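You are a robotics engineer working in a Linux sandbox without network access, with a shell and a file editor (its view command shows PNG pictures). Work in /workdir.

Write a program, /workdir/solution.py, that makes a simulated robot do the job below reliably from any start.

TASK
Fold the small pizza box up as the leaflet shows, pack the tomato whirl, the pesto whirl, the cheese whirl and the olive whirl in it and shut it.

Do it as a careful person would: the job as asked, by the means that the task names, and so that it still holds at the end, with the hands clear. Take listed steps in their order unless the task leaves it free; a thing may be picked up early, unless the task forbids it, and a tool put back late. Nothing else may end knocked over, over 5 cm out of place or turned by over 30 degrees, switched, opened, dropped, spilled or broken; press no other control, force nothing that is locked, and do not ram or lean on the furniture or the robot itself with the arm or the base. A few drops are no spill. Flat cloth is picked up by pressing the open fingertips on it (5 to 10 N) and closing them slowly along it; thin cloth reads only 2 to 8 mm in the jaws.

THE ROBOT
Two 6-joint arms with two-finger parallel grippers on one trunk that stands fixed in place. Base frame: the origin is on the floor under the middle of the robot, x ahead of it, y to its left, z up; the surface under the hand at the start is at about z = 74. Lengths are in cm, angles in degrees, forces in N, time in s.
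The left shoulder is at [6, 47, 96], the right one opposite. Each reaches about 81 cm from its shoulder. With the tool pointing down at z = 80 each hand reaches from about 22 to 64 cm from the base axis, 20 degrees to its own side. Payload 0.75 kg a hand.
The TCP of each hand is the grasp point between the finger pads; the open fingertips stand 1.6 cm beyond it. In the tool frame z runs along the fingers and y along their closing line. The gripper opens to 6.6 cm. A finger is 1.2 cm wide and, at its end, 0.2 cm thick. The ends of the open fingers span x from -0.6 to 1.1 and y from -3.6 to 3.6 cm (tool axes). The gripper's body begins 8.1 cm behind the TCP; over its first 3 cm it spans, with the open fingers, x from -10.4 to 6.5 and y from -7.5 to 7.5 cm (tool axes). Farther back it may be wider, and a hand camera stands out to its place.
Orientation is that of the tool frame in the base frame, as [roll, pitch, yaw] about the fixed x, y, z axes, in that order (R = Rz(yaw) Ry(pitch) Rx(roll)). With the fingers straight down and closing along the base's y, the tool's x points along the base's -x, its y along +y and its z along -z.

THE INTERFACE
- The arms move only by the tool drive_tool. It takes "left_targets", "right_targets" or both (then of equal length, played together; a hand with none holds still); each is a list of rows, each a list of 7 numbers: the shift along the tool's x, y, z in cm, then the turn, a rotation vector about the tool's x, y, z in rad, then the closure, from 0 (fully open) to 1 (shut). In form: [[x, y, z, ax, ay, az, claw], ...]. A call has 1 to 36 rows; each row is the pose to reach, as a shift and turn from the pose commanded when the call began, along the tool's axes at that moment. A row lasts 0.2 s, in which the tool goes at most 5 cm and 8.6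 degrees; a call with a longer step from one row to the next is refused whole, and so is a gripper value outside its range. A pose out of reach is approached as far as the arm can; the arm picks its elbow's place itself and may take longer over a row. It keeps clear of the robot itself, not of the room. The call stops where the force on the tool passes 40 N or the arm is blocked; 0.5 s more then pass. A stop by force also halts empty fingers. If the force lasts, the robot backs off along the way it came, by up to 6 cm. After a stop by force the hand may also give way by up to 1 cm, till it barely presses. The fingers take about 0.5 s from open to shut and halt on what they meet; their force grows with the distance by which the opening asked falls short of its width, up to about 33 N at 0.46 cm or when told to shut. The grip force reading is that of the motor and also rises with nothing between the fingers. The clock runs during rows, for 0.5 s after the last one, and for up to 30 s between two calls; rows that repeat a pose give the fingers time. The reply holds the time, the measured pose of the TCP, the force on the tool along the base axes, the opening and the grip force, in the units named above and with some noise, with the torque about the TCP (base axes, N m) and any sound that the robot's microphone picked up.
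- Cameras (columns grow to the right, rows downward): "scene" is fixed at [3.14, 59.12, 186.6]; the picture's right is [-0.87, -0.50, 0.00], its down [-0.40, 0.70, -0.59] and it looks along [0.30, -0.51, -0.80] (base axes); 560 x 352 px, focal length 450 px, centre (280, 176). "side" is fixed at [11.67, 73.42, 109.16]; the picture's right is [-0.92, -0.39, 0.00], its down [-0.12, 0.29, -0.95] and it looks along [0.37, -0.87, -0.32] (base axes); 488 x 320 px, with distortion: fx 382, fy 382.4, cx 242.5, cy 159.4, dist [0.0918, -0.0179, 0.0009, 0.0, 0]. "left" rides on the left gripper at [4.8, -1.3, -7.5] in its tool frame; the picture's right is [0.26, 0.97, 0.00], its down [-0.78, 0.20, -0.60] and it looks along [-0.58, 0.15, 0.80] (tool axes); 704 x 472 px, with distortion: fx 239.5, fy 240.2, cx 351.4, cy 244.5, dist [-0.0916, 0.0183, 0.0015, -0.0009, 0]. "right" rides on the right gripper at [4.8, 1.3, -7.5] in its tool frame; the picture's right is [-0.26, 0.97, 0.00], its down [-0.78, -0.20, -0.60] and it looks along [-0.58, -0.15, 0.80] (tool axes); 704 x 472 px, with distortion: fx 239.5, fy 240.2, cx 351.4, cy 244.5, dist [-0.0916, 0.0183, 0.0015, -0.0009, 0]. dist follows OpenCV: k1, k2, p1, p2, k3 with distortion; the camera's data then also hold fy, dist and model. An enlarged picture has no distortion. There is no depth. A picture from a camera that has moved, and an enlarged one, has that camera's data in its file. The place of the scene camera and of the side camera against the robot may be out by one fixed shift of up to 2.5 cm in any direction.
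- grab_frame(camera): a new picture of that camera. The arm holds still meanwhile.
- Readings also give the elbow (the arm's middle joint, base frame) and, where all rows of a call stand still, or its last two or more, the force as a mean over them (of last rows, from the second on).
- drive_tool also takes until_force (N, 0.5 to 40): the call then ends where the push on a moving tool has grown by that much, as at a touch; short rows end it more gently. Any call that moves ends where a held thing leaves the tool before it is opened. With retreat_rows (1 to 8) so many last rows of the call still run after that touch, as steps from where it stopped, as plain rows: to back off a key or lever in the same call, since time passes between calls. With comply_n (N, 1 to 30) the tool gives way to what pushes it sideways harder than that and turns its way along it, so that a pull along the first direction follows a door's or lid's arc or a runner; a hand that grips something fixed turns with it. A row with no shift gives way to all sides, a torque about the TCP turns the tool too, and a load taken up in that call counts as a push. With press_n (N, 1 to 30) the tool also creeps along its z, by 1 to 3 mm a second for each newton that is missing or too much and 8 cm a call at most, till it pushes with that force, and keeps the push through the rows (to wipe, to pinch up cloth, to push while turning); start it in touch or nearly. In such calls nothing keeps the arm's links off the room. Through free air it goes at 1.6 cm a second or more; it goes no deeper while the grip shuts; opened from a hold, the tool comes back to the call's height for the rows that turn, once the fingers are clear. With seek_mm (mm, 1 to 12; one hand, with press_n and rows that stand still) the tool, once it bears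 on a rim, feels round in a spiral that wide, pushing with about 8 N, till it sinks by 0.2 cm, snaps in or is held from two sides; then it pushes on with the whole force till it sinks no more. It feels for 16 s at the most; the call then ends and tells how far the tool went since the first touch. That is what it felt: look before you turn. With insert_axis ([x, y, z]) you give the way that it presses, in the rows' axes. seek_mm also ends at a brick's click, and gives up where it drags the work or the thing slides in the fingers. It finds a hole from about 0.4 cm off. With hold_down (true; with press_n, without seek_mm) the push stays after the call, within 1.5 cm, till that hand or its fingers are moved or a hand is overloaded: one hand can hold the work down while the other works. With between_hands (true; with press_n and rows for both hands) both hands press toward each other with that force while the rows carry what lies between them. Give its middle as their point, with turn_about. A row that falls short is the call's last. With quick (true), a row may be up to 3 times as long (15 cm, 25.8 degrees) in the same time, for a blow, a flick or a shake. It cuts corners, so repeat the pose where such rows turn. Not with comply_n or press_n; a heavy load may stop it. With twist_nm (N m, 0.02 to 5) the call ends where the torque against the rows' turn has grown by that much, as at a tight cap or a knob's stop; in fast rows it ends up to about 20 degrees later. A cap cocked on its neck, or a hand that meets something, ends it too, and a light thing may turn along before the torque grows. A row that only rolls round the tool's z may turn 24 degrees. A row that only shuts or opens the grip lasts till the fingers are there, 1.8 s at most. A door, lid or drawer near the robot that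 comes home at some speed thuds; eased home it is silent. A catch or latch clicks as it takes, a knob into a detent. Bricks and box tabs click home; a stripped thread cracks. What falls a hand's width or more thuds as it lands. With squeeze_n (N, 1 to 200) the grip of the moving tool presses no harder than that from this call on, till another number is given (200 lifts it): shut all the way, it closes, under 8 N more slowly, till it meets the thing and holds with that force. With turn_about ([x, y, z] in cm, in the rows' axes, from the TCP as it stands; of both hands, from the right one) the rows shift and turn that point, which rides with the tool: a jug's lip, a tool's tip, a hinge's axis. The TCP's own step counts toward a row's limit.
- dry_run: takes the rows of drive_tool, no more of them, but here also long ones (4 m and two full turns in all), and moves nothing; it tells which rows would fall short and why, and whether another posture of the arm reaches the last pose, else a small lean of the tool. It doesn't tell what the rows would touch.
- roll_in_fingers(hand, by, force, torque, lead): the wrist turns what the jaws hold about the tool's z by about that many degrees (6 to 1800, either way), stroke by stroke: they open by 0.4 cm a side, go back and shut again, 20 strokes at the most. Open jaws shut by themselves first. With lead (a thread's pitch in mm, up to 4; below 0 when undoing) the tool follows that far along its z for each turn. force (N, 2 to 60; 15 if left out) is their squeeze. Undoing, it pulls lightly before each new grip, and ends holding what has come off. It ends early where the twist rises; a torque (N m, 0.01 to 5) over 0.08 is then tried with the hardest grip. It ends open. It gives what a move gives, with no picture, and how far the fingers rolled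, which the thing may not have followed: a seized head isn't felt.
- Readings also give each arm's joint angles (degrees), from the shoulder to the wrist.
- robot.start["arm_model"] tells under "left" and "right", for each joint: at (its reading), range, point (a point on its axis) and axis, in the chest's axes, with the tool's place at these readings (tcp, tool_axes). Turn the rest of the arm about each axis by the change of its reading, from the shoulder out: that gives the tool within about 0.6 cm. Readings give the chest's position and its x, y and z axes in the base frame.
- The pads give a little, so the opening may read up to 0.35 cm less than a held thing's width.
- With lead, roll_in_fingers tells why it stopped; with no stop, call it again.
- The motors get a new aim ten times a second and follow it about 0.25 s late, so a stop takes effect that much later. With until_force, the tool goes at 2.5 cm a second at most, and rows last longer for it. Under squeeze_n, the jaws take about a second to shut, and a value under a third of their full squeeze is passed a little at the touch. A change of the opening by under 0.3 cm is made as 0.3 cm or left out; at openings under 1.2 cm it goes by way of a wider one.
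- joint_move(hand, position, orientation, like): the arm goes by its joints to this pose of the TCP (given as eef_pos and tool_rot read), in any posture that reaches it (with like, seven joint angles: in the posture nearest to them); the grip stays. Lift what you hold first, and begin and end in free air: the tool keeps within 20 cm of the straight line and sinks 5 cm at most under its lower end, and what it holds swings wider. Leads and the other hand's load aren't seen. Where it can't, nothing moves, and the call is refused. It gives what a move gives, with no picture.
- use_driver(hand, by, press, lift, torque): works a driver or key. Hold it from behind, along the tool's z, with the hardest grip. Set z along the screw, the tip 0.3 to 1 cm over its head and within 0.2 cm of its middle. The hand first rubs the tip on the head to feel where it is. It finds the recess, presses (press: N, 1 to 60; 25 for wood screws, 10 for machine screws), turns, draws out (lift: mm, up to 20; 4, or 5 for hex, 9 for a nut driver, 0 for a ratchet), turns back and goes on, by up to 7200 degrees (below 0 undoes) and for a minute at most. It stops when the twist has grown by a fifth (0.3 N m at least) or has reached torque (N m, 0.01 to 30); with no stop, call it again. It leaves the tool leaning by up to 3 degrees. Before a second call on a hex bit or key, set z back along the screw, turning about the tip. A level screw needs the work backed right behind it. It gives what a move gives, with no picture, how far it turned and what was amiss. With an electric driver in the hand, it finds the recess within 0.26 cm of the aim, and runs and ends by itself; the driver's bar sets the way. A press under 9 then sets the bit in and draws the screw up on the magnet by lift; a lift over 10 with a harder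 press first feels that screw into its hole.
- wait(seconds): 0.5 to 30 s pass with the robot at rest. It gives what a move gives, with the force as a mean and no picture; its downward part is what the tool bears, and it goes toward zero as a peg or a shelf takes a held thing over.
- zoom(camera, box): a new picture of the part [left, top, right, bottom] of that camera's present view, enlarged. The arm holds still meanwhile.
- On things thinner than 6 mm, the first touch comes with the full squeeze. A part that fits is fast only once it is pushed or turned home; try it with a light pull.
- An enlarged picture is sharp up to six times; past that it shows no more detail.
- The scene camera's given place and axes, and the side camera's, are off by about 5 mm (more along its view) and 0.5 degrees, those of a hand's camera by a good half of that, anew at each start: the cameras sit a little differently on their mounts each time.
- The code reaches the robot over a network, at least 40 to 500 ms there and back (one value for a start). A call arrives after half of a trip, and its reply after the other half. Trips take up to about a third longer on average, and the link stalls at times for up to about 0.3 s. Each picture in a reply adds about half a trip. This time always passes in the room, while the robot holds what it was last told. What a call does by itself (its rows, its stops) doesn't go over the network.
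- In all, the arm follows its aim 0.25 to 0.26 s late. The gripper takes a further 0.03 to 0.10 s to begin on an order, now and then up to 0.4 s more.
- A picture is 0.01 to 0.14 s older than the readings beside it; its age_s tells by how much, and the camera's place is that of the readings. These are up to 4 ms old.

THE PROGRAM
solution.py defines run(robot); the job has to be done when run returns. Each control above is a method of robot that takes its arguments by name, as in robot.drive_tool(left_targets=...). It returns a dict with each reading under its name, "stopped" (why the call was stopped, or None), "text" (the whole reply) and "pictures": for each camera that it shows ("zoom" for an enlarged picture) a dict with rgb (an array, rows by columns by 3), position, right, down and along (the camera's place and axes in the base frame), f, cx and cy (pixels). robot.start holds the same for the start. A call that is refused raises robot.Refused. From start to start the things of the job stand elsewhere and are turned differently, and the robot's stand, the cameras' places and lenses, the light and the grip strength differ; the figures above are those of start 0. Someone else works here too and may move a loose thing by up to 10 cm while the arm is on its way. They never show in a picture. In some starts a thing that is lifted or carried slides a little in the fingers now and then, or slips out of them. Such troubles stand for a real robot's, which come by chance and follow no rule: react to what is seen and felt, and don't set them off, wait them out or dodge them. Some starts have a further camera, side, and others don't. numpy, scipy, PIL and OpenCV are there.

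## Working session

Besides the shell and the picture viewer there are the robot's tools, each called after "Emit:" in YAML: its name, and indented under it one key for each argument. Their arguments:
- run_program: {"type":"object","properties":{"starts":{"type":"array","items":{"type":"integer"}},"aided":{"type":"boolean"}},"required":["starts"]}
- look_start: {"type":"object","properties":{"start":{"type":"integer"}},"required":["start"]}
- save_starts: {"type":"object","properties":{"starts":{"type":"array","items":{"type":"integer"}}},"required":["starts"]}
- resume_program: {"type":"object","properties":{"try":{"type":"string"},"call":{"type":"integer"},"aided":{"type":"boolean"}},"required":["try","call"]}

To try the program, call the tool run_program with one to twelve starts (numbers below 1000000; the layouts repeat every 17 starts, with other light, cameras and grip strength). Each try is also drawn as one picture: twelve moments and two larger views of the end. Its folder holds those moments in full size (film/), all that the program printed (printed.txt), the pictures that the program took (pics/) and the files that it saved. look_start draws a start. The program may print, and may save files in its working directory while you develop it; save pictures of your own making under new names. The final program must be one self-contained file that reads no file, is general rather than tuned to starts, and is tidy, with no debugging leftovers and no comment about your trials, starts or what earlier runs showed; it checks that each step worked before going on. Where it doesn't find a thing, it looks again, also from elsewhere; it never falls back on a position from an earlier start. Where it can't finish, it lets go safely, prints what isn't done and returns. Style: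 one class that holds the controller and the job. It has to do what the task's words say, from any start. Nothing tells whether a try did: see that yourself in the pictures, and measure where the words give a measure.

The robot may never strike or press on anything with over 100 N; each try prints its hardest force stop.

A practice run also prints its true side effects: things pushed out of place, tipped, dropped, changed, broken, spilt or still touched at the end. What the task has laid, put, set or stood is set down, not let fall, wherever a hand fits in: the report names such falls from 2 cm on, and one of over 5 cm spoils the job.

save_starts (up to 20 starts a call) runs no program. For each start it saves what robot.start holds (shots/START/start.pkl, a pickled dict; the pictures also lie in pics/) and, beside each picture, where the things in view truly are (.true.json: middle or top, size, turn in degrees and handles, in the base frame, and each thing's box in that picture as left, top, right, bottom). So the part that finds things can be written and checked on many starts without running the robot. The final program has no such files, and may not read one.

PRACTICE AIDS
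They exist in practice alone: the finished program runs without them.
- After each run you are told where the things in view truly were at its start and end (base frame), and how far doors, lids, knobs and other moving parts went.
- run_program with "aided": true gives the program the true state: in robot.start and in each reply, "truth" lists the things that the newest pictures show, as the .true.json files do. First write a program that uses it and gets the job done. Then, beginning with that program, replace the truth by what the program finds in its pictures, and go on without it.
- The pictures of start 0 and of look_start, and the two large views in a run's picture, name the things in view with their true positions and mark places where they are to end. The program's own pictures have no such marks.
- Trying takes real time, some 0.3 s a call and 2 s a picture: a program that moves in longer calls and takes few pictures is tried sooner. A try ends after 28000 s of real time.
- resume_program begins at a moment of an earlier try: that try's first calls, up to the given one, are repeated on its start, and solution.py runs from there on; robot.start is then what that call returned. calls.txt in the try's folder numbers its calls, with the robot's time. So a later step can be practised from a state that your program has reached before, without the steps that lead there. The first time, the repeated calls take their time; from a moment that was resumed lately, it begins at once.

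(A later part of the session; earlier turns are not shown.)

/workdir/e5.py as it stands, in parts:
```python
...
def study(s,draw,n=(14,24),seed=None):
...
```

```bash
cd /workdir && python3 an.py 094; python3 - <<E
import json
for l in open('runs/094_start33/study.jsonl'):
    r=json.loads(l)
    if 'err' in r: print(r); continue
    print('S' if r['ang']>8 else '.', 'wait',r['wait'],'lean %5.1f yaw %5.1f r0 %5.1f pre %.2f skim %.2f press %4.1f sq %4.1f ang %5.1f w %.2f m1 %.2f m2 %.2f lift %.2f'%(r['lean'],r['yaw'],r['r0'],r['pre'],r['skim'],r['press'],r['sq'],r['ang'],r['w'],r['m1'],r['m2'],r['lift']),[round(h,2) for h in r['hs']],round(r['byaw']),[round(b) for b in r['box']])
E
```

```text
33 rs  0/ 0  ls  0/ 0  rw 39/50  lw  0/ 0  yaw [179. 183. 186.]
[ 9  2  0  0  0 39]
pre    [0.42]0.80 [0.46]0.90 [0.51]0.70 [0.57]0.70 [0.62]0.80
skim   [0.78]0.70 [0.81]0.70 [0.83]0.80 [0.85]0.80 [0.88]0.90
close  [1.23]0.70 [1.28]0.70 [1.36]1.00 [1.43]0.80 [1.46]0.70
press  [16.01]0.70 [17.03]0.90 [18.16]1.00 [19.03]0.80 [19.28]0.50
sq     [10.07]0.60 [10.99]0.80 [11.50]0.80 [12.14]0.80 [13.18]0.90
yaw    [-2.85]0.40 [-1.33]0.70 [-0.44]1.00 [0.35]0.90 [1.58]0.90
lean   [-6.77]0.90 [-4.83]0.90 [-1.76]1.00 [0.99]0.60 [4.56]0.50
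r0     [-4.20]0.90 [-3.84]0.80 [-3.52]0.70 [-2.85]0.60 [-2.60]0.90
v2     [0.61]0.70 [0.68]0.70 [0.82]0.80 [0.89]0.90 [0.99]0.80
wait   0:0.79 3:0.77
n      3:0.77 5:0.79
lift   [0.00]0.50 [0.03]0.90 [0.05]0.70 [0.07]0.90 [0.09]0.90
w0     6.49:0.50 6.53:0.81 6.56:0.79 6.6:0.82
r00    [0.00]0.86 [0.10]0.81 [0.20]0.74 [0.30]0.62 [0.60]0.92
m1     [-0.01]0.90 [0.17]0.80 [0.30]0.90 [0.40]0.90 [0.40]0.40
m2     [-0.30]0.00 [-0.10]0.96 [0.00]1.00 [0.00]1.00 [0.10]1.00
byaw   [179.50]0.90 [181.22]0.60 [182.43]0.90 [183.51]0.70 [184.74]0.80
. wait 3 lean   4.6 yaw  -0.5 r0  -2.6 pre 0.55 skim 0.89 press 19.8 sq 11.2 ang   0.8 w 5.51 m1 0.40 m2 -0.10 lift 0.06 [0.02, 0.27] 179 [40, 14]
S wait 3 lean  -5.1 yaw  -0.3 r0  -2.9 pre 0.63 skim 0.84 press 19.2 sq 11.2 ang  12.8 w 6.39 m1 0.40 m2 0.00 lift 0.04 [0.07, 0.34] 180 [40, 14]
S wait 3 lean   0.6 yaw   1.3 r0  -2.9 pre 0.63 skim 0.81 press 19.9 sq 13.8 ang  12.9 w 6.43 m1 0.30 m2 0.00 lift 0.07 [-0.02, 0.23] 181 [40, 14]
. wait 0 lean  -6.4 yaw   2.5 r0  -3.8 pre 0.55 skim 0.79 press 19.1 sq 12.5 ang   0.6 w 5.17 m1 0.60 m2 -0.10 lift 0.05 [-0.01, 0.3] 181 [40, 14]
S wait 0 lean   0.2 yaw   0.1 r0  -4.1 pre 0.59 skim 0.88 press 17.0 sq 13.4 ang  12.6 w 5.98 m1 0.40 m2 0.10 lift 0.02 [-0.04, 0.38] 182 [41, 14]
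. wait 0 lean   5.0 yaw  -2.5 r0  -3.5 pre 0.60 skim 0.87 press 19.2 sq 10.8 ang   1.5 w 5.44 m1 0.59 m2 -0.10 lift 0.00 [0.04, 0.38] 183 [41, 14]
S wait 0 lean  -4.0 yaw  -1.3 r0  -3.6 pre 0.48 skim 0.78 press 18.9 sq 13.3 ang  13.9 w 6.02 m1 0.00 m2 0.00 lift 0.04 [-0.01, 0.31] 184 [41, 14]
. wait 0 lean   2.4 yaw  -2.9 r0  -3.5 pre 0.45 skim 0.84 press 17.7 sq 12.4 ang   0.6 w 5.07 m1 0.30 m2 -0.20 lift 0.02 [0.05, 0.38] 185 [41, 14]
. wait 3 lean   4.6 yaw  -2.6 r0  -2.7 pre 0.60 skim 0.81 press 16.8 sq 13.3 ang   0.5 w 5.03 m1 0.30 m2 -0.20 lift 0.05 [0.04, 0.27] 185 [42, 14]
S wait 0 lean  -5.5 yaw  -0.5 r0  -3.9 pre 0.61 skim 0.80 press 16.0 sq 11.0 ang  12.7 w 6.19 m1 0.40 m2 0.10 lift 0.03 [0.03, 0.38] 181 [40, 14]
S wait 3 lean   0.6 yaw  -0.9 r0  -2.3 pre 0.60 skim 0.83 press 18.5 sq 13.2 ang  11.7 w 6.43 m1 0.30 m2 0.00 lift 0.03 [0.07, 0.27] 182 [40, 14]
S wait 3 lean  -1.7 yaw  -2.2 r0  -2.5 pre 0.48 skim 0.79 press 19.1 sq 12.8 ang  13.1 w 6.39 m1 0.30 m2 0.10 lift 0.07 [-0.02, 0.22] 183 [40, 14]
S wait 3 lean  -5.5 yaw  -0.8 r0  -2.8 pre 0.58 skim 0.88 press 17.5 sq 11.8 ang  12.6 w 6.32 m1 0.40 m2 0.00 lift 0.02 [0.08, 0.34] 183 [41, 14]
S wait 0 lean   1.4 yaw   1.6 r0  -3.6 pre 0.49 skim 0.85 press 19.1 sq 13.2 ang  11.8 w 6.05 m1 0.40 m2 0.00 lift 0.01 [0.05, 0.43] 184 [41, 14]
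S wait 0 lean  -2.9 yaw   1.7 r0  -3.8 pre 0.42 skim 0.84 press 16.5 sq 12.0 ang  13.4 w 6.29 m1 0.00 m2 0.00 lift 0.03 [0.05, 0.35] 185 [41, 14]
. wait 3 lean  -4.4 yaw   1.4 r0  -2.8 pre 0.69 skim 0.83 press 19.4 sq 10.5 ang   0.6 w 5.47 m1 0.60 m2 -0.20 lift 0.01 [0.05, 0.29] 185 [41, 14]
S wait 0 lean  -1.5 yaw  -1.1 r0  -4.0 pre 0.52 skim 0.90 press 18.8 sq 12.1 ang  13.3 w 6.09 m1 0.40 m2 0.10 lift 0.09 [-0.06, 0.32] 180 [40, 14]
S wait 3 lean  -6.8 yaw   0.0 r0  -2.3 pre 0.63 skim 0.82 press 17.5 sq 11.5 ang  11.8 w 6.39 m1 0.40 m2 0.00 lift 0.07 [0.04, 0.27] 181 [40, 14]
. wait 3 lean   7.0 yaw  -1.2 r0  -2.4 pre 0.62 skim 0.83 press 19.6 sq 10.1 ang   0.6 w 5.24 m1 0.60 m2 -0.30 lift 0.02 [0.09, 0.3] 182 [41, 14]
S wait 3 lean  -1.8 yaw  -0.3 r0  -2.9 pre 0.64 skim 0.86 press 19.0 sq 10.1 ang  13.5 w 6.46 m1 -0.01 m2 0.11 lift 0.07 [0.02, 0.26] 183 [41, 14]
S wait 3 lean   1.4 yaw   1.4 r0  -2.5 pre 0.57 skim 0.83 press 18.4 sq 13.4 ang  12.6 w 6.36 m1 0.50 m2 0.10 lift 0.03 [0.02, 0.27] 184 [41, 14]
S wait 3 lean  -6.5 yaw   0.7 r0  -2.5 pre 0.42 skim 0.90 press 19.1 sq 12.1 ang  11.9 w 6.39 m1 0.19 m2 0.00 lift 0.06 [0.04, 0.28] 185 [41, 14]
S wait 3 lean  -3.1 yaw   1.3 r0  -3.0 pre 0.45 skim 0.89 press 18.0 sq 10.6 ang  12.3 w 6.29 m1 0.30 m2 0.00 lift 0.07 [0.02, 0.28] 186 [41, 14]
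S wait 0 lean   2.4 yaw   1.8 r0  -3.4 pre 0.46 skim 0.84 press 19.8 sq 13.8 ang  11.1 w 6.02 m1 0.40 m2 0.10 lift 0.05 [0.06, 0.4] 181 [40, 14]
S wait 3 lean  -3.0 yaw  -1.4 r0  -2.5 pre 0.44 skim 0.82 press 18.4 sq 11.0 ang  12.6 w 6.29 m1 0.00 m2 0.00 lift 0.05 [0.05, 0.27] 182 [40, 14]
S wait 3 lean  -6.7 yaw  -0.7 r0  -2.8 pre 0.58 skim 0.78 press 18.7 sq 10.6 ang  11.8 w 6.12 m1 0.40 m2 0.00 lift 0.03 [0.04, 0.3] 182 [40, 14]
S wait 0 lean  -5.7 yaw  -2.6 r0  -3.6 pre 0.54 skim 0.89 press 16.1 sq 13.3 ang  11.5 w 5.98 m1 0.49 m2 0.00 lift 0.12 [-0.02, 0.37] 183 [41, 14]
. wait 0 lean   6.0 yaw  -2.5 r0  -4.1 pre 0.44 skim 0.83 press 19.5 sq 11.7 ang   0.4 w 5.34 m1 0.00 m2 -0.11 lift 0.07 [0.08, 0.43] 184 [41, 14]
S wait 0 lean   4.0 yaw   1.8 r0  -3.7 pre 0.54 skim 0.79 press 18.5 sq 10.1 ang  11.7 w 6.09 m1 0.30 m2 0.10 lift 0.10 [0.04, 0.41] 184 [41, 14]
S wait 0 lean  -2.1 yaw   2.7 r0  -4.1 pre 0.45 skim 0.78 press 19.9 sq 12.6 ang  13.4 w 6.12 m1 0.00 m2 0.00 lift 0.07 [0.03, 0.38] 185 [41, 14]
S wait 3 lean   6.5 yaw   0.5 r0  -2.4 pre 0.48 skim 0.85 press 18.0 sq 11.7 ang  12.8 w 6.46 m1 0.10 m2 0.00 lift 0.09 [0.06, 0.3] 180 [40, 14]
S wait 0 lean   2.1 yaw   2.7 r0  -4.1 pre 0.52 skim 0.85 press 17.0 sq 11.6 ang  12.2 w 5.85 m1 0.40 m2 0.10 lift 0.11 [-0.02, 0.43] 180 [40, 14]
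. wait 3 lean   2.0 yaw  -2.6 r0  -3.0 pre 0.46 skim 0.80 press 16.0 sq 11.5 ang   0.5 w 5.03 m1 0.40 m2 -0.20 lift 0.07 [0.03, 0.29] 182 [40, 14]
S wait 3 lean   3.4 yaw   1.9 r0  -2.4 pre 0.48 skim 0.85 press 17.1 sq 11.1 ang  12.5 w 6.46 m1 0.20 m2 0.00 lift 0.06 [0.1, 0.33] 182 [41, 14]
S wait 0 lean  -0.3 yaw   0.1 r0  -4.0 pre 0.45 skim 0.86 press 17.0 sq 12.0 ang  12.3 w 5.92 m1 0.30 m2 0.10 lift 0.07 [-0.03, 0.36] 183 [41, 14]
S wait 0 lean  -1.7 yaw  -0.1 r0  -3.8 pre 0.48 skim 0.89 press 17.2 sq 10.7 ang  12.6 w 6.05 m1 0.30 m2 0.10 lift 0.07 [-0.01, 0.33] 184 [41, 14]
S wait 3 lean  -4.8 yaw   1.0 r0  -2.7 pre 0.65 skim 0.79 press 19.3 sq 13.7 ang  13.2 w 6.39 m1 0.20 m2 0.00 lift 0.03 [0.1, 0.33] 185 [41, 14]
S wait 0 lean  -5.3 yaw  -0.4 r0  -3.6 pre 0.51 skim 0.86 press 17.4 sq 12.2 ang  12.6 w 6.19 m1 0.29 m2 0.10 lift 0.10 [0.01, 0.36] 185 [41, 14]
S wait 0 lean  -1.6 yaw  -0.1 r0  -4.0 pre 0.51 skim 0.89 press 19.9 sq 10.8 ang  12.4 w 6.02 m1 0.40 m2 0.10 lift 0.10 [-0.02, 0.35] 181 [40, 14]
. wait 3 lean   4.4 yaw  -1.2 r0  -2.8 pre 0.54 skim 0.86 press 19.9 sq 11.6 ang   1.0 w 5.27 m1 0.40 m2 -0.10 lift 0.09 [0.06, 0.31] 182 [40, 14]
S wait 0 lean  -2.5 yaw  -1.7 r0  -3.9 pre 0.68 skim 0.90 press 17.1 sq 12.8 ang  12.5 w 5.78 m1 0.59 m2 0.00 lift 0.07 [0.02, 0.41] 183 [40, 14]
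. wait 0 lean   6.9 yaw  -1.7 r0  -3.5 pre 0.69 skim 0.80 press 16.2 sq 10.4 ang   0.8 w 5.27 m1 0.50 m2 -0.11 lift 0.03 [0.1, 0.43] 184 [41, 14]
S wait 3 lean  -3.3 yaw   0.1 r0  -2.6 pre 0.60 skim 0.83 press 18.8 sq 11.2 ang  13.8 w 6.39 m1 -0.01 m2 0.11 lift 0.07 [0.05, 0.25] 185 [41, 14]
S wait 3 lean   5.2 yaw   0.4 r0  -2.9 pre 0.48 skim 0.83 press 19.2 sq 12.6 ang  11.9 w 6.39 m1 0.00 m2 0.10 lift 0.03 [0.1, 0.36] 185 [41, 14]
S wait 0 lean  -1.1 yaw   0.3 r0  -3.5 pre 0.44 skim 0.85 press 16.5 sq 12.9 ang  12.2 w 5.88 m1 0.40 m2 0.10 lift 0.06 [0.03, 0.37] 181 [40, 14]
S wait 0 lean   0.8 yaw  -0.8 r0  -4.2 pre 0.45 skim 0.89 press 19.0 sq 11.3 ang  12.0 w 5.81 m1 0.40 m2 0.00 lift 0.09 [0.01, 0.43] 182 [41, 14]
S wait 0 lean   6.5 yaw   1.3 r0  -3.6 pre 0.62 skim 0.83 press 19.9 sq 11.1 ang  11.5 w 6.26 m1 0.20 m2 0.00 lift 0.10 [0.09, 0.46] 183 [41, 14]
S wait 3 lean   5.7 yaw   2.4 r0  -2.7 pre 0.64 skim 0.81 press 19.2 sq 13.6 ang  12.2 w 6.15 m1 0.20 m2 0.00 lift 0.05 [0.09, 0.36] 183 [41, 14]
S wait 3 lean  -6.7 yaw   1.7 r0  -2.8 pre 0.67 skim 0.83 press 16.1 sq 11.2 ang  11.9 w 6.19 m1 0.59 m2 0.00 lift 0.08 [0.04, 0.3] 184 [41, 14]
S wait 3 lean   5.2 yaw   2.6 r0  -2.4 pre 0.51 skim 0.89 press 18.2 sq 13.1 ang  11.9 w 6.43 m1 0.10 m2 0.10 lift 0.13 [0.03, 0.28] 185 [41, 14]
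```

```bash
cd /workdir && cat ed.py dev.py && cat p1_arm.py && grep -n "cycle\|SKEWS" p*.py
```

```text
def sub(f,a,b,n=1):
    f='/workdir/'+f; s=open(f).read(); assert s.count(a)>=1,(f,a); assert n==0 or s.count(a)==n,(f,a,s.count(a)); open(f,'w').write(s.replace(a,b))
def swap(f,start,end,new):
    f='/workdir/'+f; s=open(f).read(); i=s.index(start); j=s.index(end,i+1); open(f,'w').write(s[:i]+new+s[j:])
import os,sys,pickle,time,traceback,inspect
os.environ.setdefault('OPENBLAS_NUM_THREADS','1')
from job import *
np.set_printoptions(suppress=True,precision=2,linewidth=220)
NM={'front wall':'front','wall top':'top','inner wall':'inner','back wall':'back','lid flap':'flap','right lid wing':'right wing','left lid wing':'left wing'}
def short(n): return ''.join(w[0] for w in n.split()) if ' ' in n else n[:2]
class Link:
    def __init__(s,r,n=0): s.r=r; s.start=r.start; s.n=n; s.T={}; s.fresh={}; s.note(r.start); s.Refused=r.Refused; s.t=0
    def note(s,o):
        s.fresh={}
        for t in o.get('truth',[]):
            n=t['name'].replace('small pizza box','').strip(); s.fresh[NM.get(n,n) or 'box']=t
        s.T.update(s.fresh); s.t=o.get('time_s',getattr(s,'t',0))
    def __getattr__(s,k):
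        f=getattr(s.r,k)
        def g(**a):
            o=f(**a); s.n+=1; s.note(o)
            ex=[l[:170] for l in o['text'].split('\n') if not l.startswith(('left_','right_','time_s','chest','left joints','right joints','stops so far'))]
            if ex and k=='drive_tool': print('   !!',s.n,[e[:110] for e in ex])
            return o
        return g
class Dev(PizzaBoxJob):
    def __init__(s,robot,state=None):
        if not isinstance(robot,Off): sys.stdout=open('log.txt','w',buffering=1)
        if state:
            s.table=s.loose=None; s.clicks=0; s.limit=60.5; s.dropped=False
            s.__dict__.update(pickle.load(open(state if state[0]=='/' else '/workdir/runs/'+state,'rb'))); s.robot=Link(robot,s.calls); s.robot.T={**s.T,**s.robot.T}; s.build_blank()
            for a in s.arms.values(): a.gain=getattr(a,'gain',.9); a.held=getattr(a,'held',None); a.trust=getattr(a,'trust',0)
        else: super().__init__(Link(robot))
        s.dump=True; s.told={}
    def save(s,name):
        s.calls=s.robot.n; s.T=s.robot.T; s.reading={k:v for k,v in s.reading.items() if k!='pictures'}
        pickle.dump({k:v for k,v in s.__dict__.items() if k not in('robot','sheet')},open(name+'.pkl','wb')); print('SAVED',name,'at call',s.calls)
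    def tr(s,all=False):
        T=s.robot.T; b=T.get('box'); now={short(n):round(t['now']) for n,t in T.items() if 'now' in t}
        if b: now['@']=f"{b['centre'][0]},{b['centre'][1]},{b['yaw']%360:.0f}"+(f" tilt{b['tilt']}" if b['tilt'] else '')
        o={k:v for k,v in now.items() if (all and v!=0) or (v!=s.told.get(k,0) if k=='@' else abs(v-s.told.get(k,0))>1)}; s.told.update(o)
        return ' '.join(f'{k}={v}' for k,v in o.items())
    def draw(s,view,state):
        im=view.rgb.copy(); e=s.edges(view,state,np.ones(15,bool),3)
        if e:
            for uv,l,f in zip(e.pixels,e.like.max(1),e.free):
                if f: cv2.circle(im,tuple(np.round(uv*8).astype(int)),10,(0,255,0) if l>.35 else (255,0,0),-1,cv2.LINE_AA,3)
        return im
    def fit(s,view,starts=()):
        f=super().fit(view,starts); s.fits.append(f); return f
    def locate(s,view,shapes=(),reach=12,swing=36):
        k=dict(reach=reach,swing=swing)
        pri=(s.state.copy(),s.spread.copy()); s.fits=[]; ok=super().locate(view,shapes,**k); T=s.robot.fresh
        f=next((f for f in s.fits if f.state is s.state),None) or max(s.fits,key=lambda f:f.evidence); st=f.state
        b=s.robot.T.get('box'); e=f"({st[12]-b['centre'][0]:.1f},{st[13]-b['centre'][1]:.1f},{s.wrap(st[17]-b['yaw']):.0f})" if b else ''
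        sd=np.sqrt(np.diag(s.spread))
        a=' '.join(f"{short(n)}={st[18+i]:.0f}"+(f"/{T[n]['now']:.0f}" if n in T else '') for n,i in s.index.items() if i and(pri[1][18+i,18+i]>36 or(shapes and n in shapes[0])or(n in T and abs(T[n]['now']-st[18+i])>7)))
        print(f" {s.robot.n} look {view.hand[0]} {'ok' if ok else 'FAIL'} {f.evidence:.0f}/{f.amount:.0f} {[round(f.evidence) for f in s.fits] if len(s.fits)>1 else ''} box {st[12]:.1f},{st[13]:.1f},{st[17]:.0f} e{e} {a}")
        if s.dump:
            cv2.imwrite(f'v{s.robot.n:03d}.jpg',s.draw(view,st)[:,:,::-1],[1,80]); s.fits=[]
            pickle.dump((pri,shapes,k,{k:v for k,v in s.reading.items() if k!='pictures'},view.hand,{h:(a.mount,a.cast,a.held) for h,a in s.arms.items()},T,{**s.pic,'rgb':cv2.imencode('.png',s.pic['rgb'])[1]}),open(f'v{s.robot.n:03d}.pk','wb'))
        return ok
    def find_mount(s,view):
        f=super().find_mount(view)
        if f[0]>s.arms[view.hand].trust: print(' ',s.robot.n,'mount',view.hand,round(f[0],2),f[1])
        return f
    def prepare(s,hand,picture):
        s.pic=picture; return super().prepare(hand,picture)
    def save(s,name):
        s.calls=s.robot.n; s.T=s.robot.T; s.reading={k:v for k,v in s.reading.items() if k!='pictures'}
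        pickle.dump({k:v for k,v in s.__dict__.items() if k not in('robot','sheet','pic','fits')},open(name+'.pkl','wb')); print('SAVED',name,'at call',s.calls)
    def move(s,h,*goals,**k):
        ok=super().move(h,*goals,**k); f=sys._getframe(1)
        while f.f_code.co_name in('go','carry','lift'): f=f.f_back
        tag=f.f_code.co_name; ch=s.tr()
        if tag in('settle','travel') and ok and not ch: return ok
        tip,R=s.pose(h); a=s.arms[h]; aim=s.forward(h,a.aim+s.state[OFFSETS[h]])[0]; B=s.rot(UP,s.yaw); v=lambda x,n:','.join(f'{c:.{n}f}' for c in x)
        print(f"   {s.robot.n} {tag} {h[0]}{'' if ok else ' STOP'} at {v(s.in_box(tip),1)} e {v((tip-aim)@B,1)} w{s.opening(h):.1f}/{a.gap:.1f} g{s.reading[h+'_grip_force']:.0f} F{v(s.reading[h+'_force'],0)} | {ch}")
        return ok
    def feel_table(s,job,inside):
        super().feel_table(job,inside); print('     lift',round(job.lift,2))
    def bring(s,place):
        print(' ',s.robot.n,'bring',np.round(s.state[[12,13,17]],1),'->',place); super().bring(place)
    def attempt(s,name,step,creases,shapes):
        i=[x[0] for x in s.steps_of_job()].index(name); ok=super().attempt(name,step,creases,shapes)
        print(f"== {i} {name}: {'ok' if ok else 'FAILED'} t={s.robot.t:.0f} | {s.tr(True)}"); s.save(f's{i}'); return ok
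    def do(s,a,b=99):
        for st in s.steps_of_job()[a:b+1]:
            if not s.attempt(*st): return False
        if b==99: s.withdraw()
        return True
    def snap(s,name,p=None,r=10,cam='side'):
        if not hasattr(s,'cams'): s.cams={}
        if cam not in s.cams: s.cams[cam]={k:v for k,v in s.robot.grab_frame(camera=cam)['pictures'][cam].items()}
        c=s.cams[cam]; d=(s.spot(0,0,3) if p is None else p)-c['position']; z=d@c['along']; u=c['cx']+c['f']*(d@c['right'])/z; v=c['cy']+c['f']*(d@c['down'])/z; w=c['f']*r/z; H,W=c['rgb'].shape[:2]
        o=s.robot.zoom(camera=cam,box=[int(x) for x in np.clip([u-1.5*w,v-w,u+1.5*w,v+w],0,[W,H,W,H])]); cv2.imwrite(name+'.png',o['pictures']['zoom']['rgb'][:,:,::-1])
    def whirls(s,view,middle,reach):
        F=PizzaBoxJob.whirls(s,view,middle,reach); W={k[:3]:np.array(t['centre']) for k,t in s.robot.T.items() if 'whirl' in k}; o=[]; im=view.rgb.copy()
        for f in F:
            k=min(W,key=lambda k:np.linalg.norm((W[k]-f.top)[:2])) if W else ''
            o.append(f"{k} {f.score:.2f} {np.round((f.top-(W[k] if W else 0))[:2],1)}")
            a=np.linspace(0,6.28,24)
            for uv in s.project(view,s.camera(view,s.state),f.top+2.6*np.c_[np.cos(a),np.sin(a),0*a]): cv2.circle(im,tuple(np.round(uv).astype(int)),1,(0,255,255),-1)
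        print(f" {s.robot.n} whirls",' | '.join(o))
        if s.dump: cv2.imwrite(f'w{s.robot.n:03d}.jpg',im[:,:,::-1],[1,80])
        return F
    def find_raised(s,whirls,view,aside):
        z=[w.top[2] for w in whirls]; super().find_raised(whirls,view,aside); W={k[:3]:np.array(t['centre']) for k,t in s.robot.T.items() if 'whirl' in k}
        print('     raised',[round(float(w.top[2]-a),1) for w,a in zip(whirls,z)],{k:np.round(s.in_box(c),1).tolist() for k,c in W.items()})
    def find_table(s,views):
        super().find_table(views); near=lambda y:next((x for x in np.arange(5,60,.5) if (s.table@[x,y,1]).max()<0),-1)
        print('  table near edge at y=-10,5,20,35:',[float(near(y)) for y in(-10,5,20,35)],'left end',max([y for y in range(70) if (s.table@[42,y,1]).max()<0]),'tray',s.loose.mean(0))
def guard(f):
    def run(robot):
        try: f(robot)
        except Exception as e: print(''.join(l for l in traceback.format_exc().splitlines(True) if '^^' not in l and '~~' not in l)[-900:])
    return run
class Off:
    offline=1; Refused=Exception
    def __init__(s,n):
        import json
        s.start=pickle.load(open(f'/workdir/shots/{n}/start.pkl','rb')); s.start['truth']=[t for c in s.start['pictures'] for t in json.load(open(f'/workdir/shots/{n}/pics/000_{c}.true.json'))['things']]
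def replay(path,start=7):
    d=Dev(Off(start%17)); d.dump=False; pri,shapes,k,d.reading,hand,arms,T,pic=pickle.load(open(path,'rb')); d.state,d.spread=pri[0].copy(),pri[1].copy()
    st=os.path.dirname(path)+'/s0.pkl'
    if os.path.exists(st): d.arms=pickle.load(open(st,'rb'))['arms']
    for h,(m,c,held) in arms.items(): d.arms[h].mount,d.arms[h].cast,d.arms[h].held=m,c,held
    d.robot.fresh=T; d.robot.T=T; return d,d.prepare(hand,{**pic,'rgb':cv2.imdecode(pic['rgb'],1)}),shapes,k
    # ------------------------------------------------------------------ the arms

    def build_arm(self, hand):
        model = self.reading["arm_model"][hand]
        chest, axes = np.array(self.reading["chest position"]), np.array(self.reading["chest axes"])
        return SimpleNamespace(
            zero=np.array(model["at"])[JOINTS],
            limits=np.array(model["range"])[JOINTS].T,
            points=np.array(model["point"])[JOINTS] @ axes + chest,
            axes=self.unit(np.array(model["axis"])[JOINTS] @ axes),
            tcp=np.array(model["tcp"]) @ axes + chest,
            frame=Rotation.from_matrix((np.array(model["tool_axes"]) @ axes).T).as_matrix(),
            gap=OPEN, mount=np.zeros(6), trust=0, cast=None, held=None)

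    def joints(self, hand):
        return np.array(self.reading[hand + "_joint angles"], float)[JOINTS]

    def forward(self, hand, joints):
        """The fingertips' middle, the tool's axes, and each joint's point and axis."""
        arm = self.arms[hand]
        turn, shift, points, axes = np.eye(3), np.zeros(3), [], []
        for point, axis, angle in zip(arm.points, arm.axes, joints - arm.zero):
            points.append(turn @ point + shift)
            axes.append(turn @ axis)
            turn = turn @ self.rot(axis, angle)
            shift = points[-1] - turn @ point
        frame = turn @ arm.frame
        return turn @ arm.tcp + shift + frame @ TIP, frame, np.array(points), np.array(axes)

    def eased(self, hand, tip, frame):
        """The tool's axes, leant about the fingertips as far as it takes to keep the wrist in reach."""
        line = tip - self.arms[hand].points[1]
        length = np.linalg.norm(line)
        most = np.arccos(np.clip((length ** 2 + HAND ** 2 - REACH ** 2) / (2 * length * HAND), -1, 1))
        lean = np.degrees(np.arccos(frame[:, 2] @ line / length) - most)
        return self.rot(self.unit(np.cross(frame[:, 2], line)), max(lean, 0)) @ frame

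    def inverse(self, hand, tip, frame, seed, margin=0.0):
        """The joint readings at which the hand truly has this pose, and by how much they miss it."""
        low, high = self.arms[hand].limits
        offsets, joints, frame = self.state[OFFSETS[hand]], np.array(seed, float), self.eased(hand, tip, frame)
        for _ in range(40):
            at, axes_now, points, axes = self.forward(hand, joints + offsets)
            error = np.r_[tip - at, 0.35 * self.rotvec(frame @ axes_now.T)]
            if np.abs(error).max() < 2e-3:
                break
            slope = np.c_[np.radians(np.cross(axes, at - points)), 0.35 * axes].T
            step = slope.T @ np.linalg.solve(slope @ slope.T + 1e-4 * np.eye(6), error)
            joints = np.clip(joints + step * min(1, 17 / np.abs(step).max()), low + margin, high - margin)
        return joints, np.linalg.norm(error)

    def posture(self, hand, goal):
        """Joint angles for a pose, found afresh, and by how much they miss it."""
        arm = self.arms[hand]
        seed = np.array([0.0, 20, 70, 0, 85, 0])
        bearing = [np.degrees(np.arctan2(*(point - arm.points[0])[1::-1]))
                   for point in (self.forward(hand, seed)[0], goal.tip - HAND * goal.frame[:, 2])]
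        seed[0] = np.sign(arm.axes[0, 2]) * self.wrap(bearing[1] - bearing[0])
        return min((self.inverse(hand, goal.tip, goal.frame, seed + [0, 0, 0, 0, 0, roll], 3) for roll in (0, 110, -110)),
                   key=lambda found: round(found[1], 1))

    def strain(self, hand, goals):
        """How awkward a path is: the worst miss, and else how near the wrist comes to the end of its roll."""
        joints, worst = self.posture(hand, goals[0])[0], 0
        for goal in goals:
            joints, miss = self.inverse(hand, goal.tip, goal.frame, joints, 3)
            worst = max(worst, 100 * miss + abs(joints[5]))
        return worst

    def pose(self, hand):
        """Where the fingertips' middle and the tool's axes truly are."""
        return self.forward(hand, self.joints(hand) + self.state[OFFSETS[hand]])[:2]

    def opening(self, hand):
        return self.reading[hand + "_opening"]

    @staticmethod
    def goal(tip=None, frame=None, gap=None, push=(0, 0, 0), finger=0.0, rest=0):
        """A pose and opening to reach, the force to exert there at this place along the jaws, and rows to stay."""
        return SimpleNamespace(tip=tip, frame=frame, gap=gap, push=np.array(push, float), finger=finger, rest=rest)

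    def lead(self, hand, joints, wrench=np.zeros(6)):
        """How far the soft joints must be told ahead to bear the hand and exert this force and torque."""
        tip, frame, points, axes = self.forward(hand, joints + self.state[OFFSETS[hand]])
        wrench = wrench + WEIGHT * np.r_[UP, np.cross(UP, WEIGHT_BEHIND * frame[:, 2])]
        return np.degrees(np.c_[np.cross(axes, tip - points), axes] @ wrench / 100 / STIFFNESS)

    def resume(self, hand):
        """Take up an arm that has been told to stay where it is."""
        arm = self.arms[hand]
        arm.aim, arm.sense, arm.load, arm.gain = self.joints(hand), np.zeros(6), np.zeros(6), 0.8
        tip, frame = self.forward(hand, arm.aim + 0.75 * self.lead(hand, arm.aim))[:2]
        arm.sent = tip - frame @ TIP, frame

    def recover(self, hand):
        """A stop of one hand leaves both told to stay where they are: give the other its push again."""
        other = HANDS[hand == "left"]
        push = self.arms[other].load[:3]
        self.resume(hand)
        self.resume(other)
        if push.any():
            self.move(other, self.goal(push=push))

    def plan(self, hand, goals, step, turn, hold):
        """Rows of joint angles, with the lead that the soft and sticky joints need to get there."""
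        arm = self.arms[hand]
        offsets = self.state[OFFSETS[hand]]
        joints, sense, load, gap = arm.aim, arm.sense, arm.load, arm.gap
        tip, frame = self.forward(hand, joints + offsets)[:2]
        rows, before = [], joints + self.lead(hand, joints, load)
        for goal in goals:
            end_tip = tip if goal.tip is None else np.array(goal.tip, float)
            end_frame = frame if goal.frame is None else goal.frame
            end_gap = gap if goal.gap is None else goal.gap
            swing = self.rotvec(end_frame @ frame.T)
            end_load = np.r_[goal.push, np.cross(end_frame[:, 1] * goal.finger, goal.push)]
            count = int(np.ceil(max(1, np.linalg.norm(end_tip - tip) / step, np.linalg.norm(swing) / turn,
                                    np.linalg.norm(end_load[:3] - load[:3]) / 5)))
            for part in np.arange(1, count + 1) / count:
                at = tip + part * (end_tip - tip)
                wrench = load + part * (end_load - load)
                reached, miss = self.inverse(hand, at, self.rot(swing, part) @ frame, joints)
                if miss > 0.5:
                    raise Stuck(f"the {hand} hand can't reach {np.round(at, 1)}")
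                lead = self.lead(hand, reached, wrench)
                sense = np.clip(sense + (reached + lead - before) / 0.15, -1, 1)
                joints, before = reached, reached + lead
                rows.append(SimpleNamespace(aim=joints, sense=sense, load=wrench, gap=gap + part * (end_gap - gap),
                                            joints=before + STICTION * sense))
            rows += rows[-1:] * goal.rest
            tip, frame, gap, load = end_tip, end_frame, end_gap, end_load
        rows += rows[-1:] * max(hold, int(gap != arm.gap))
        gaps = [arm.gap] + [row.gap for row in rows]
        return [SimpleNamespace(**{**vars(row), "gap": late}) for row, late in zip(rows, gaps)]

    def steps(self, hand, rows):
        """The tool poses to command for these rows, none too far from the one before."""
        queue, (last_tcp, last_frame) = [], self.arms[hand].sent
        for row in rows:
            tip, frame = self.forward(hand, row.joints)[:2]
            shift, swing = tip - frame @ TIP - last_tcp, self.rotvec(frame @ last_frame.T)
            count = int(np.ceil(max(1, np.linalg.norm(shift) / 4.8, np.linalg.norm(swing) / 8.3)))
            for part in np.arange(1, count + 1) / count:
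                queue.append((last_tcp + part * shift, self.rot(swing, part) @ last_frame, row))
            last_tcp, last_frame = queue[-1][:2]
        return queue

    def move(self, hand, *goals, step=2.5, turn=6.0, hold=0, carrying=False, **options):
        """Go through the goals. False if the hand was stopped on the way or lost what it was carrying."""
        arm = self.arms[hand]
        queue = self.steps(hand, self.plan(hand, goals, step, turn, hold))
        while queue:
            chunk, (origin, axes) = queue[:36], arm.sent
            rows = [np.r_[(tcp - origin) @ axes, np.radians(self.rotvec(axes.T @ frame)),
                          np.clip(1 - row.gap / OPEN, 0, 1)].tolist() for tcp, frame, row in chunk]
            self.reading = self.robot.drive_tool(**{hand + "_targets": rows}, **options)
            stopped = self.reading["stopped"]
            self.clicks += self.reading["text"].count("click")
            number = re.search(r"row (\d+)", stopped or "")
            done = min(int(number.group(1)), len(chunk)) if number else len(chunk)
            (tcp, frame, row), queue = chunk[done - 1], queue[done:]
            arm.sent, arm.aim, arm.sense, arm.load, arm.gap = (tcp, frame), row.aim, row.sense, row.load, row.gap
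            if stopped:
                self.recover(hand)
                if carrying or "left the tool" not in stopped:
                    return False
                queue = self.steps(hand, [row] + [entry[2] for entry in queue])
        return "out of reach" not in self.reading["text"]

    def go(self, hand, *goals, **options):
        if not self.move(hand, *goals, **options):
            raise Stuck(f"the {hand} hand was stopped")

    def settle(self, hand, goal, within=0.2):
        """Reach a pose in free air exactly, and learn what pose the arm was truly told."""
        arm, goals = self.arms[hand], []
        change = self.posture(hand, goal)[0] - arm.aim
        start, count = self.pose(hand)[0], int(abs(change[5]) / 60)
        for part in np.arange(1, count + 1) / (count + 1):
            midway = self.forward(hand, arm.aim + part * change + self.state[OFFSETS[hand]])[1]
            goals.append(self.goal(start + part * (goal.tip - start), midway))
        for _ in range(3):
            self.go(hand, *goals, self.goal(goal.tip, goal.frame, goal.gap), turn=8)
            goals = []
            (aimed, aimed_frame), (now, now_frame) = (self.forward(hand, q)[:2] for q in (arm.aim, self.joints(hand)))
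            miss, arm.aim = np.linalg.norm(now - aimed), self.joints(hand)
            if miss > 3:
                raise Stuck(f"the {hand} hand is held back")
            tcp, sent = arm.sent
            turned = self.rot(self.rotvec(now_frame @ aimed_frame.T), arm.gain) @ sent
            arm.sent = tcp + (sent - turned) @ TIP + arm.gain * (now - aimed), turned
            arm.gain = max(0.7 * arm.gain, 0.4)
            if miss < within:
                break

    def travel(self, hand, goal, within=0.6):
        """Go to a pose in free air, over whatever part of the box is in the way."""
        tip, card = self.pose(hand)[0], self.outline()
        apart = np.linalg.norm((card[:, None] - np.linspace(tip, goal.tip, 12))[..., :2], axis=2).min(1)
        clear = (card[:, 2] + np.select([apart < 7, apart < 13], [2.5, -2.5], -99)).max()
        if np.linalg.norm(goal.tip - tip) > 4:
            if tip[2] < clear - 0.5:
                self.go(hand, self.goal(np.r_[tip[:2], clear]))
            if goal.tip[2] < clear - 0.5:
                self.settle(hand, self.goal(np.r_[goal.tip[:2], clear], goal.frame, goal.gap), 3)
        self.settle(hand, goal, within)

    def lift(self, hand, height=10):
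        self.go(hand, self.goal(), self.goal(self.pose(hand)[0] + height * UP))

    def park(self, hand):
        place = np.array(PARKING[hand], float)
        if np.linalg.norm(self.pose(hand)[0] - place) > 3:
            self.travel(hand, self.goal(place, DOWN, OPEN), 3)

    def back_off(self, hand):
        """Open the jaws and draw the hand back and up."""
        tip, frame = self.pose(hand)
        self.arms[hand].gap = self.opening(hand)
        if tip[2] < self.outline()[:, 2].max() + 3:
            self.move(hand, self.goal(gap=min(self.opening(hand) + 2, OPEN), rest=3),
                      self.goal(tip + 5 * (UP - frame[:, 2])), step=1.5, squeeze_n=200)

p0_head.py:8:from itertools import cycle
p0_head.py:57:SKEWS = (3, -3, 0, 6, -6, 1.5, -1.5)
p4_job.py:228:        bends, skews = 0, cycle(SKEWS)
```

```bash
cd /workdir && cat fl; sed -n 695,730p runs/091_start46/calls.txt | cut -c1-220; ./fl 091_start46 700 722 | cut -c1-220 | head -70
```

```text
#!/bin/sh
# compact view of a folding step: ./fl RUN_start FROM TO
awk "/== $2 /{f=1} /== $3 /{if(f){print; exit}} f" /workdir/runs/$1/log.txt | python3 -c "
import sys,re
o=[];last=''
for l in sys.stdin:
    if l.startswith(('==','Trying')): o.append('\n'+l.strip()[:70]+'\n')
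    elif ' bring ' in l: o.append('BRING'+l.split('->')[1].strip().replace('  ',' '))
    elif re.match(r'\s+\d+ (prise|bend|let_go)',l):
        a=l.split('|'); w=a[0].split(); t=re.findall(r'(?:[rl][sw]|fl)=(\S+)',a[1])
        if w[1]!=last and w[1]!='let_go': o.append('\n '+w[0]+' '+w[1]+' '+' '.join(re.findall(r'[rl][sw]=|fl=',a[1])))
        last=w[1]; o.append(('=>' if w[1]=='let_go' else '')+('!' if 'STOP' in l else '')+(','.join(t) or '.')+'('+re.search(r' w(\S+?)/',l)[1]+')')
    elif ' look ' in l: o.append('L('+' '.join(re.findall(r'(?:[rl][sw]|fl)=\S+|e\(\S+|FAIL',l))+')'); last=''
print(' '.join(o))"
695 1313.3 s drive_tool
696 1317.4 s drive_tool
697 1317.5 s grab_frame
698 1320.6 s drive_tool
699 1320.7 s grab_frame
700 1321.8 s drive_tool
701 1322.6 s drive_tool
702 1324.1 s drive_tool
703 1330.1 s drive_tool
704 1332.5 s drive_tool
705 1337.0 s drive_tool
706 1338.0 s drive_tool
707 1338.1 s grab_frame
708 1339.3 s drive_tool
709 1343.4 s drive_tool
710 1343.5 s grab_frame
711 1347.2 s drive_tool
712 1348.2 s drive_tool
713 1348.3 s grab_frame
714 1349.5 s drive_tool
715 1350.9 s drive_tool
716 1357.9 s drive_tool
717 1360.2 s drive_tool
718 1364.0 s drive_tool
719 1365.0 s drive_tool
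720 1365.2 s grab_frame
721 1366.4 s drive_tool
722 1370.4 s drive_tool
723 1370.5 s grab_frame
724 1374.2 s drive_tool
725 1375.3 s drive_tool
726 1375.4 s grab_frame
727 1376.5 s drive_tool
728 1377.9 s drive_tool
729 1384.9 s drive_tool
730 1387.5 s drive_tool
```

```bash
cd /workdir && awk '/SAVED s9/{f=1} f' runs/091_start46/log.txt | cut -c1-200 | sed -n 1,75p; ls runs/091_start46 | grep '^w' | head -30
```

```text
SAVED s9 at call 658
  660 bring [ 42.2  10.8 197.2] -> [ 38.   7. 180.]
 662 look l ok 33/77  box 42.2,10.7,197 e(-0.2,-0.4,-1) 
   665 pull l at 0.0,-8.6,2.4 e 0.0,-0.3,-0.1 w3.5/3.5 g0 F-4,2,4 | 
   666 pull l at 0.0,-8.5,2.2 e 0.0,-0.2,-0.3 w0.9/0.0 g12 F-1,0,3 | @=42.3,11.2,198
   667 pull l at 0.0,-8.4,2.5 e 0.0,-0.1,0.0 w0.9/0.0 g11 F-9,10,2 | @=38.3,7.4,181 tilt1
   668 pull l at -0.1,-8.2,12.1 e -0.1,0.1,0.1 w6.6/6.6 g0 F1,0,-7 | @=38.3,7.4,181
 670 look l ok 35/88  box 38.0,7.1,180 e(-0.3,-0.3,-1) 
 674 look r ok 58/121  box 37.9,7.1,180 e(-0.4,-0.3,-1) 
 674 whirls 
 677 whirls tom 1.10 [-1.  -0.2] | che 1.03 [-1.  -0.4] | pes 1.00 [-1.  -0.1] | oli 0.92 [-1.2 -0.3]
 680 whirls tom 1.04 [-1.1 -0.1] | che 0.88 [-1.1 -0.4] | pes 0.85 [-1.1  0.2] | oli 0.71 [-1.5  0.1]
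   683 pick r at -1.9,37.5,1.0 e -0.2,-0.0,-0.0 w6.5/6.6 g0 F2,3,4 | 
   684 pick r at -1.8,37.7,0.8 e -0.1,0.1,-0.2 w4.9/0.0 g4 F3,1,3 | 
   685 pick r at -1.8,37.6,5.1 e -0.1,0.1,-0.1 w4.9/0.0 g4 F-2,-1,-8 | 
   687 put r at -4.3,2.7,7.3 e -0.3,0.2,-0.2 w4.9/0.0 g4 F-2,-4,-7 | 
   688 put r at 2.1,2.5,7.3 e -0.2,-0.0,-0.2 w4.9/0.0 g4 F10,18,-3 | 
 689 look r ok 51/107  box 38.0,7.1,180 e(-0.3,-0.3,-1) 
   691 set_down r at 2.3,2.6,0.9 e -0.0,0.1,-0.0 w4.9/0.0 g4 F-1,-0,4 | 
   692 set_down r at 2.3,2.6,11.7 e 0.0,0.1,-0.2 w6.4/6.6 g0 F-1,-4,-8 | 
 694 look r ok 64/123  box 38.0,7.1,180 e(-0.3,-0.3,-1) 
 694 whirls tom 0.87 [-0.4 -0.4]
 697 whirls che 1.04 [-1.  -0.4] | pes 0.99 [-1.  -0.1] | oli 0.93 [-1.1 -0.3]
 699 whirls pes 1.01 [-1.1 -0.4] | che 0.75 [-1.1 -0.9] | oli 0.71 [-1.3 -0.6]
   702 pick r at -1.4,46.4,0.9 e 0.3,-0.1,-0.1 w6.4/6.6 g0 F3,-1,3 | 
   703 pick r at -1.2,46.4,0.8 e 0.5,-0.0,-0.2 w0.1/0.0 g0 F-1,-1,2 | 
 707 look r ok 65/126  box 38.0,7.1,180 e(-0.3,-0.3,-1) 
 707 whirls tom 0.87 [-0.4 -0.4]
 710 whirls pes 1.05 [-0.7 -0.3] | che 1.01 [-1.  -0.5] | oli 0.92 [-1.1 -0.4]
 713 whirls pes 1.04 [-0.7 -0.8] | che 0.90 [-1.  -0.8]
   715 pick r at -0.6,37.0,1.3 e 0.1,-0.1,0.3 w6.6/6.6 g0 F-12,-7,20 | 
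   716 pick r at -0.7,36.9,1.3 e -0.0,-0.2,0.3 w6.4/0.0 g3 F-7,-5,18 | 
 720 look r ok 63/124  box 38.1,7.1,180 e(-0.2,-0.3,-1) 
 720 whirls tom 0.88 [-0.3 -0.4]
 723 whirls pes 1.06 [-0.8 -0.3] | che 1.03 [-1.  -0.5] | oli 0.92 [-1.1 -0.4]
 726 whirls pes 1.03 [-0.7 -0.8] | che 0.87 [-1.  -0.7]
   728 pick r at -0.8,36.8,1.3 e -0.1,-0.1,0.3 w6.6/6.6 g0 F-13,-6,19 | 
   729 pick r at -1.0,36.6,1.4 e -0.3,-0.2,0.4 w6.0/0.0 g2 F-8,-3,16 | 
 733 look r ok 63/124  box 38.1,7.1,180 e(-0.2,-0.3,-1) 
 733 whirls tom 0.87 [-0.4 -0.4]
 736 whirls pes 1.04 [-0.8 -0.4] | che 1.04 [-1.  -0.5] | oli 0.92 [-1.  -0.4]
 739 whirls pes 1.03 [-0.7 -0.9] | che 0.87 [-1.  -0.7]
   741 pick r at -0.9,36.6,0.8 e 0.2,0.1,-0.2 w6.5/6.6 g0 F-5,-3,8 | 
   742 pick r at -1.1,36.5,0.9 e 0.0,0.0,-0.1 w5.1/0.0 g5 F-1,-1,6 | 
   743 pick r at -1.0,36.6,5.5 e 0.1,0.1,0.3 w3.2/0.0 g0 F3,0,-6 | 
 747 look r ok 66/129  box 38.1,7.1,180 e(-0.2,-0.3,-1) 
 747 whirls tom 0.87 [-0.4 -0.4]
 749 whirls tom 0.85 [-0.5 -0.1]
     raised [0.0] {'tom': [1.9, 2.1, 1.3], 'pes': [-1.7, 35.4, 1.4], 'che': [-12.5, 36.7, 1.4], 'oli': [-12.5, 45.3, 1.4]}
 753 whirls pes 1.04 [-0.8 -0.4] | che 1.03 [-0.9 -0.6] | oli 0.91 [-1.1 -0.4]
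 756 whirls pes 1.03 [-0.8 -0.9] | che 0.88 [-0.9 -0.8]
 760 whirls pes 1.01 [-0.4 -0.8]
     raised [0.0] {'tom': [1.9, 2.1, 1.3], 'pes': [-1.7, 35.4, 1.4], 'che': [-12.5, 36.7, 1.4], 'oli': [-12.5, 45.3, 1.4]}
   766 pick r at -1.0,36.3,1.0 e -0.1,-0.0,-0.0 w6.6/6.6 g0 F-7,-4,5 | 
   767 pick r at -1.1,36.2,0.9 e -0.2,-0.0,-0.1 w5.2/0.0 g3 F-5,-2,4 | 
   768 pick r at -1.1,36.2,5.4 e -0.2,-0.1,0.2 w3.7/0.0 g0 F-1,-0,-9 | 
 772 look r ok 65/131  box 38.1,7.1,180 e(-0.2,-0.3,-1) 
 772 whirls tom 0.88 [-0.4 -0.4]
 774 whirls tom 0.83 [-0.3 -0.1]
     raised [0.0] {'tom': [1.9, 2.1, 1.3], 'pes': [-1.7, 35.4, 1.4], 'che': [-12.5, 36.7, 1.4], 'oli': [-12.5, 45.2, 1.4]}
 778 whirls pes 1.04 [-0.6 -0.4] | che 1.01 [-0.7 -0.5] | oli 0.92 [-1.  -0.5]
 781 whirls pes 1.04 [-0.7 -0.8] | che 0.88 [-0.9 -0.7]
 785 whirls pes 1.00 [-0.4 -0.8]
     raised [0.0] {'tom': [1.9, 2.1, 1.3], 'pes': [-1.7, 35.4, 1.4], 'che': [-12.5, 36.7, 1.4], 'oli': [-12.5, 45.2, 1.4]}
   790 pick r at -0.9,36.1,0.9 e 0.1,-0.1,-0.1 w6.6/6.6 g0 F-9,-3,6 | 
   791 pick r at -1.1,36.0,0.9 e -0.1,-0.2,-0.1 w5.2/0.0 g4 F-6,-2,5 | 
   792 pick r at -1.3,35.9,5.5 e -0.3,-0.3,0.3 w3.0/0.0 g0 F4,2,-8 | 
 796 look r ok 65/130  box 38.1,7.1,180 e(-0.2,-0.3,-1) 
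 796 whirls tom 0.87 [-0.4 -0.3]
 798 whirls tom 0.83 [-0.4 -0.2]
     raised [0.0] {'tom': [1.9, 2.1, 1.3], 'pes': [-1.7, 35.4, 1.4], 'che': [-12.6, 36.7, 1.4], 'oli': [-12.6, 45.2, 1.4]}
 802 whirls pes 1.05 [-0.7 -0.4] | che 1.01 [-0.8 -0.5] | oli 0.91 [-1.1 -0.5]
 805 whirls pes 1.03 [-0.7 -0.8] | che 0.89 [-1.  -0.7]
 809 whirls pes 1.01 [-0.3 -0.8]
     raised [0.0] {'tom': [1.9, 2.1, 1.3], 'pes': [-1.7, 35.4, 1.4], 'che': [-12.6, 36.7, 1.4], 'oli': [-12.6, 45.2, 1.4]}
w003.jpg
w1000.jpg
w1004.jpg
w1007.jpg
w1011.jpg
w1023.jpg
w1025.jpg
w1029.jpg
w1032.jpg
w1036.jpg
w1048.jpg
w1050.jpg
w1054.jpg
w1057.jpg
w1061.jpg
w1074.jpg
w1076.jpg
w1080.jpg
w1083.jpg
w1087.jpg
w1098.jpg
w1100.jpg
w1104.jpg
w1107.jpg
w1111.jpg
w1127.jpg
w1129.jpg
w1133.jpg
w1136.jpg
w1140.jpg
```

View /workdir/runs/091_start46/w756.jpg

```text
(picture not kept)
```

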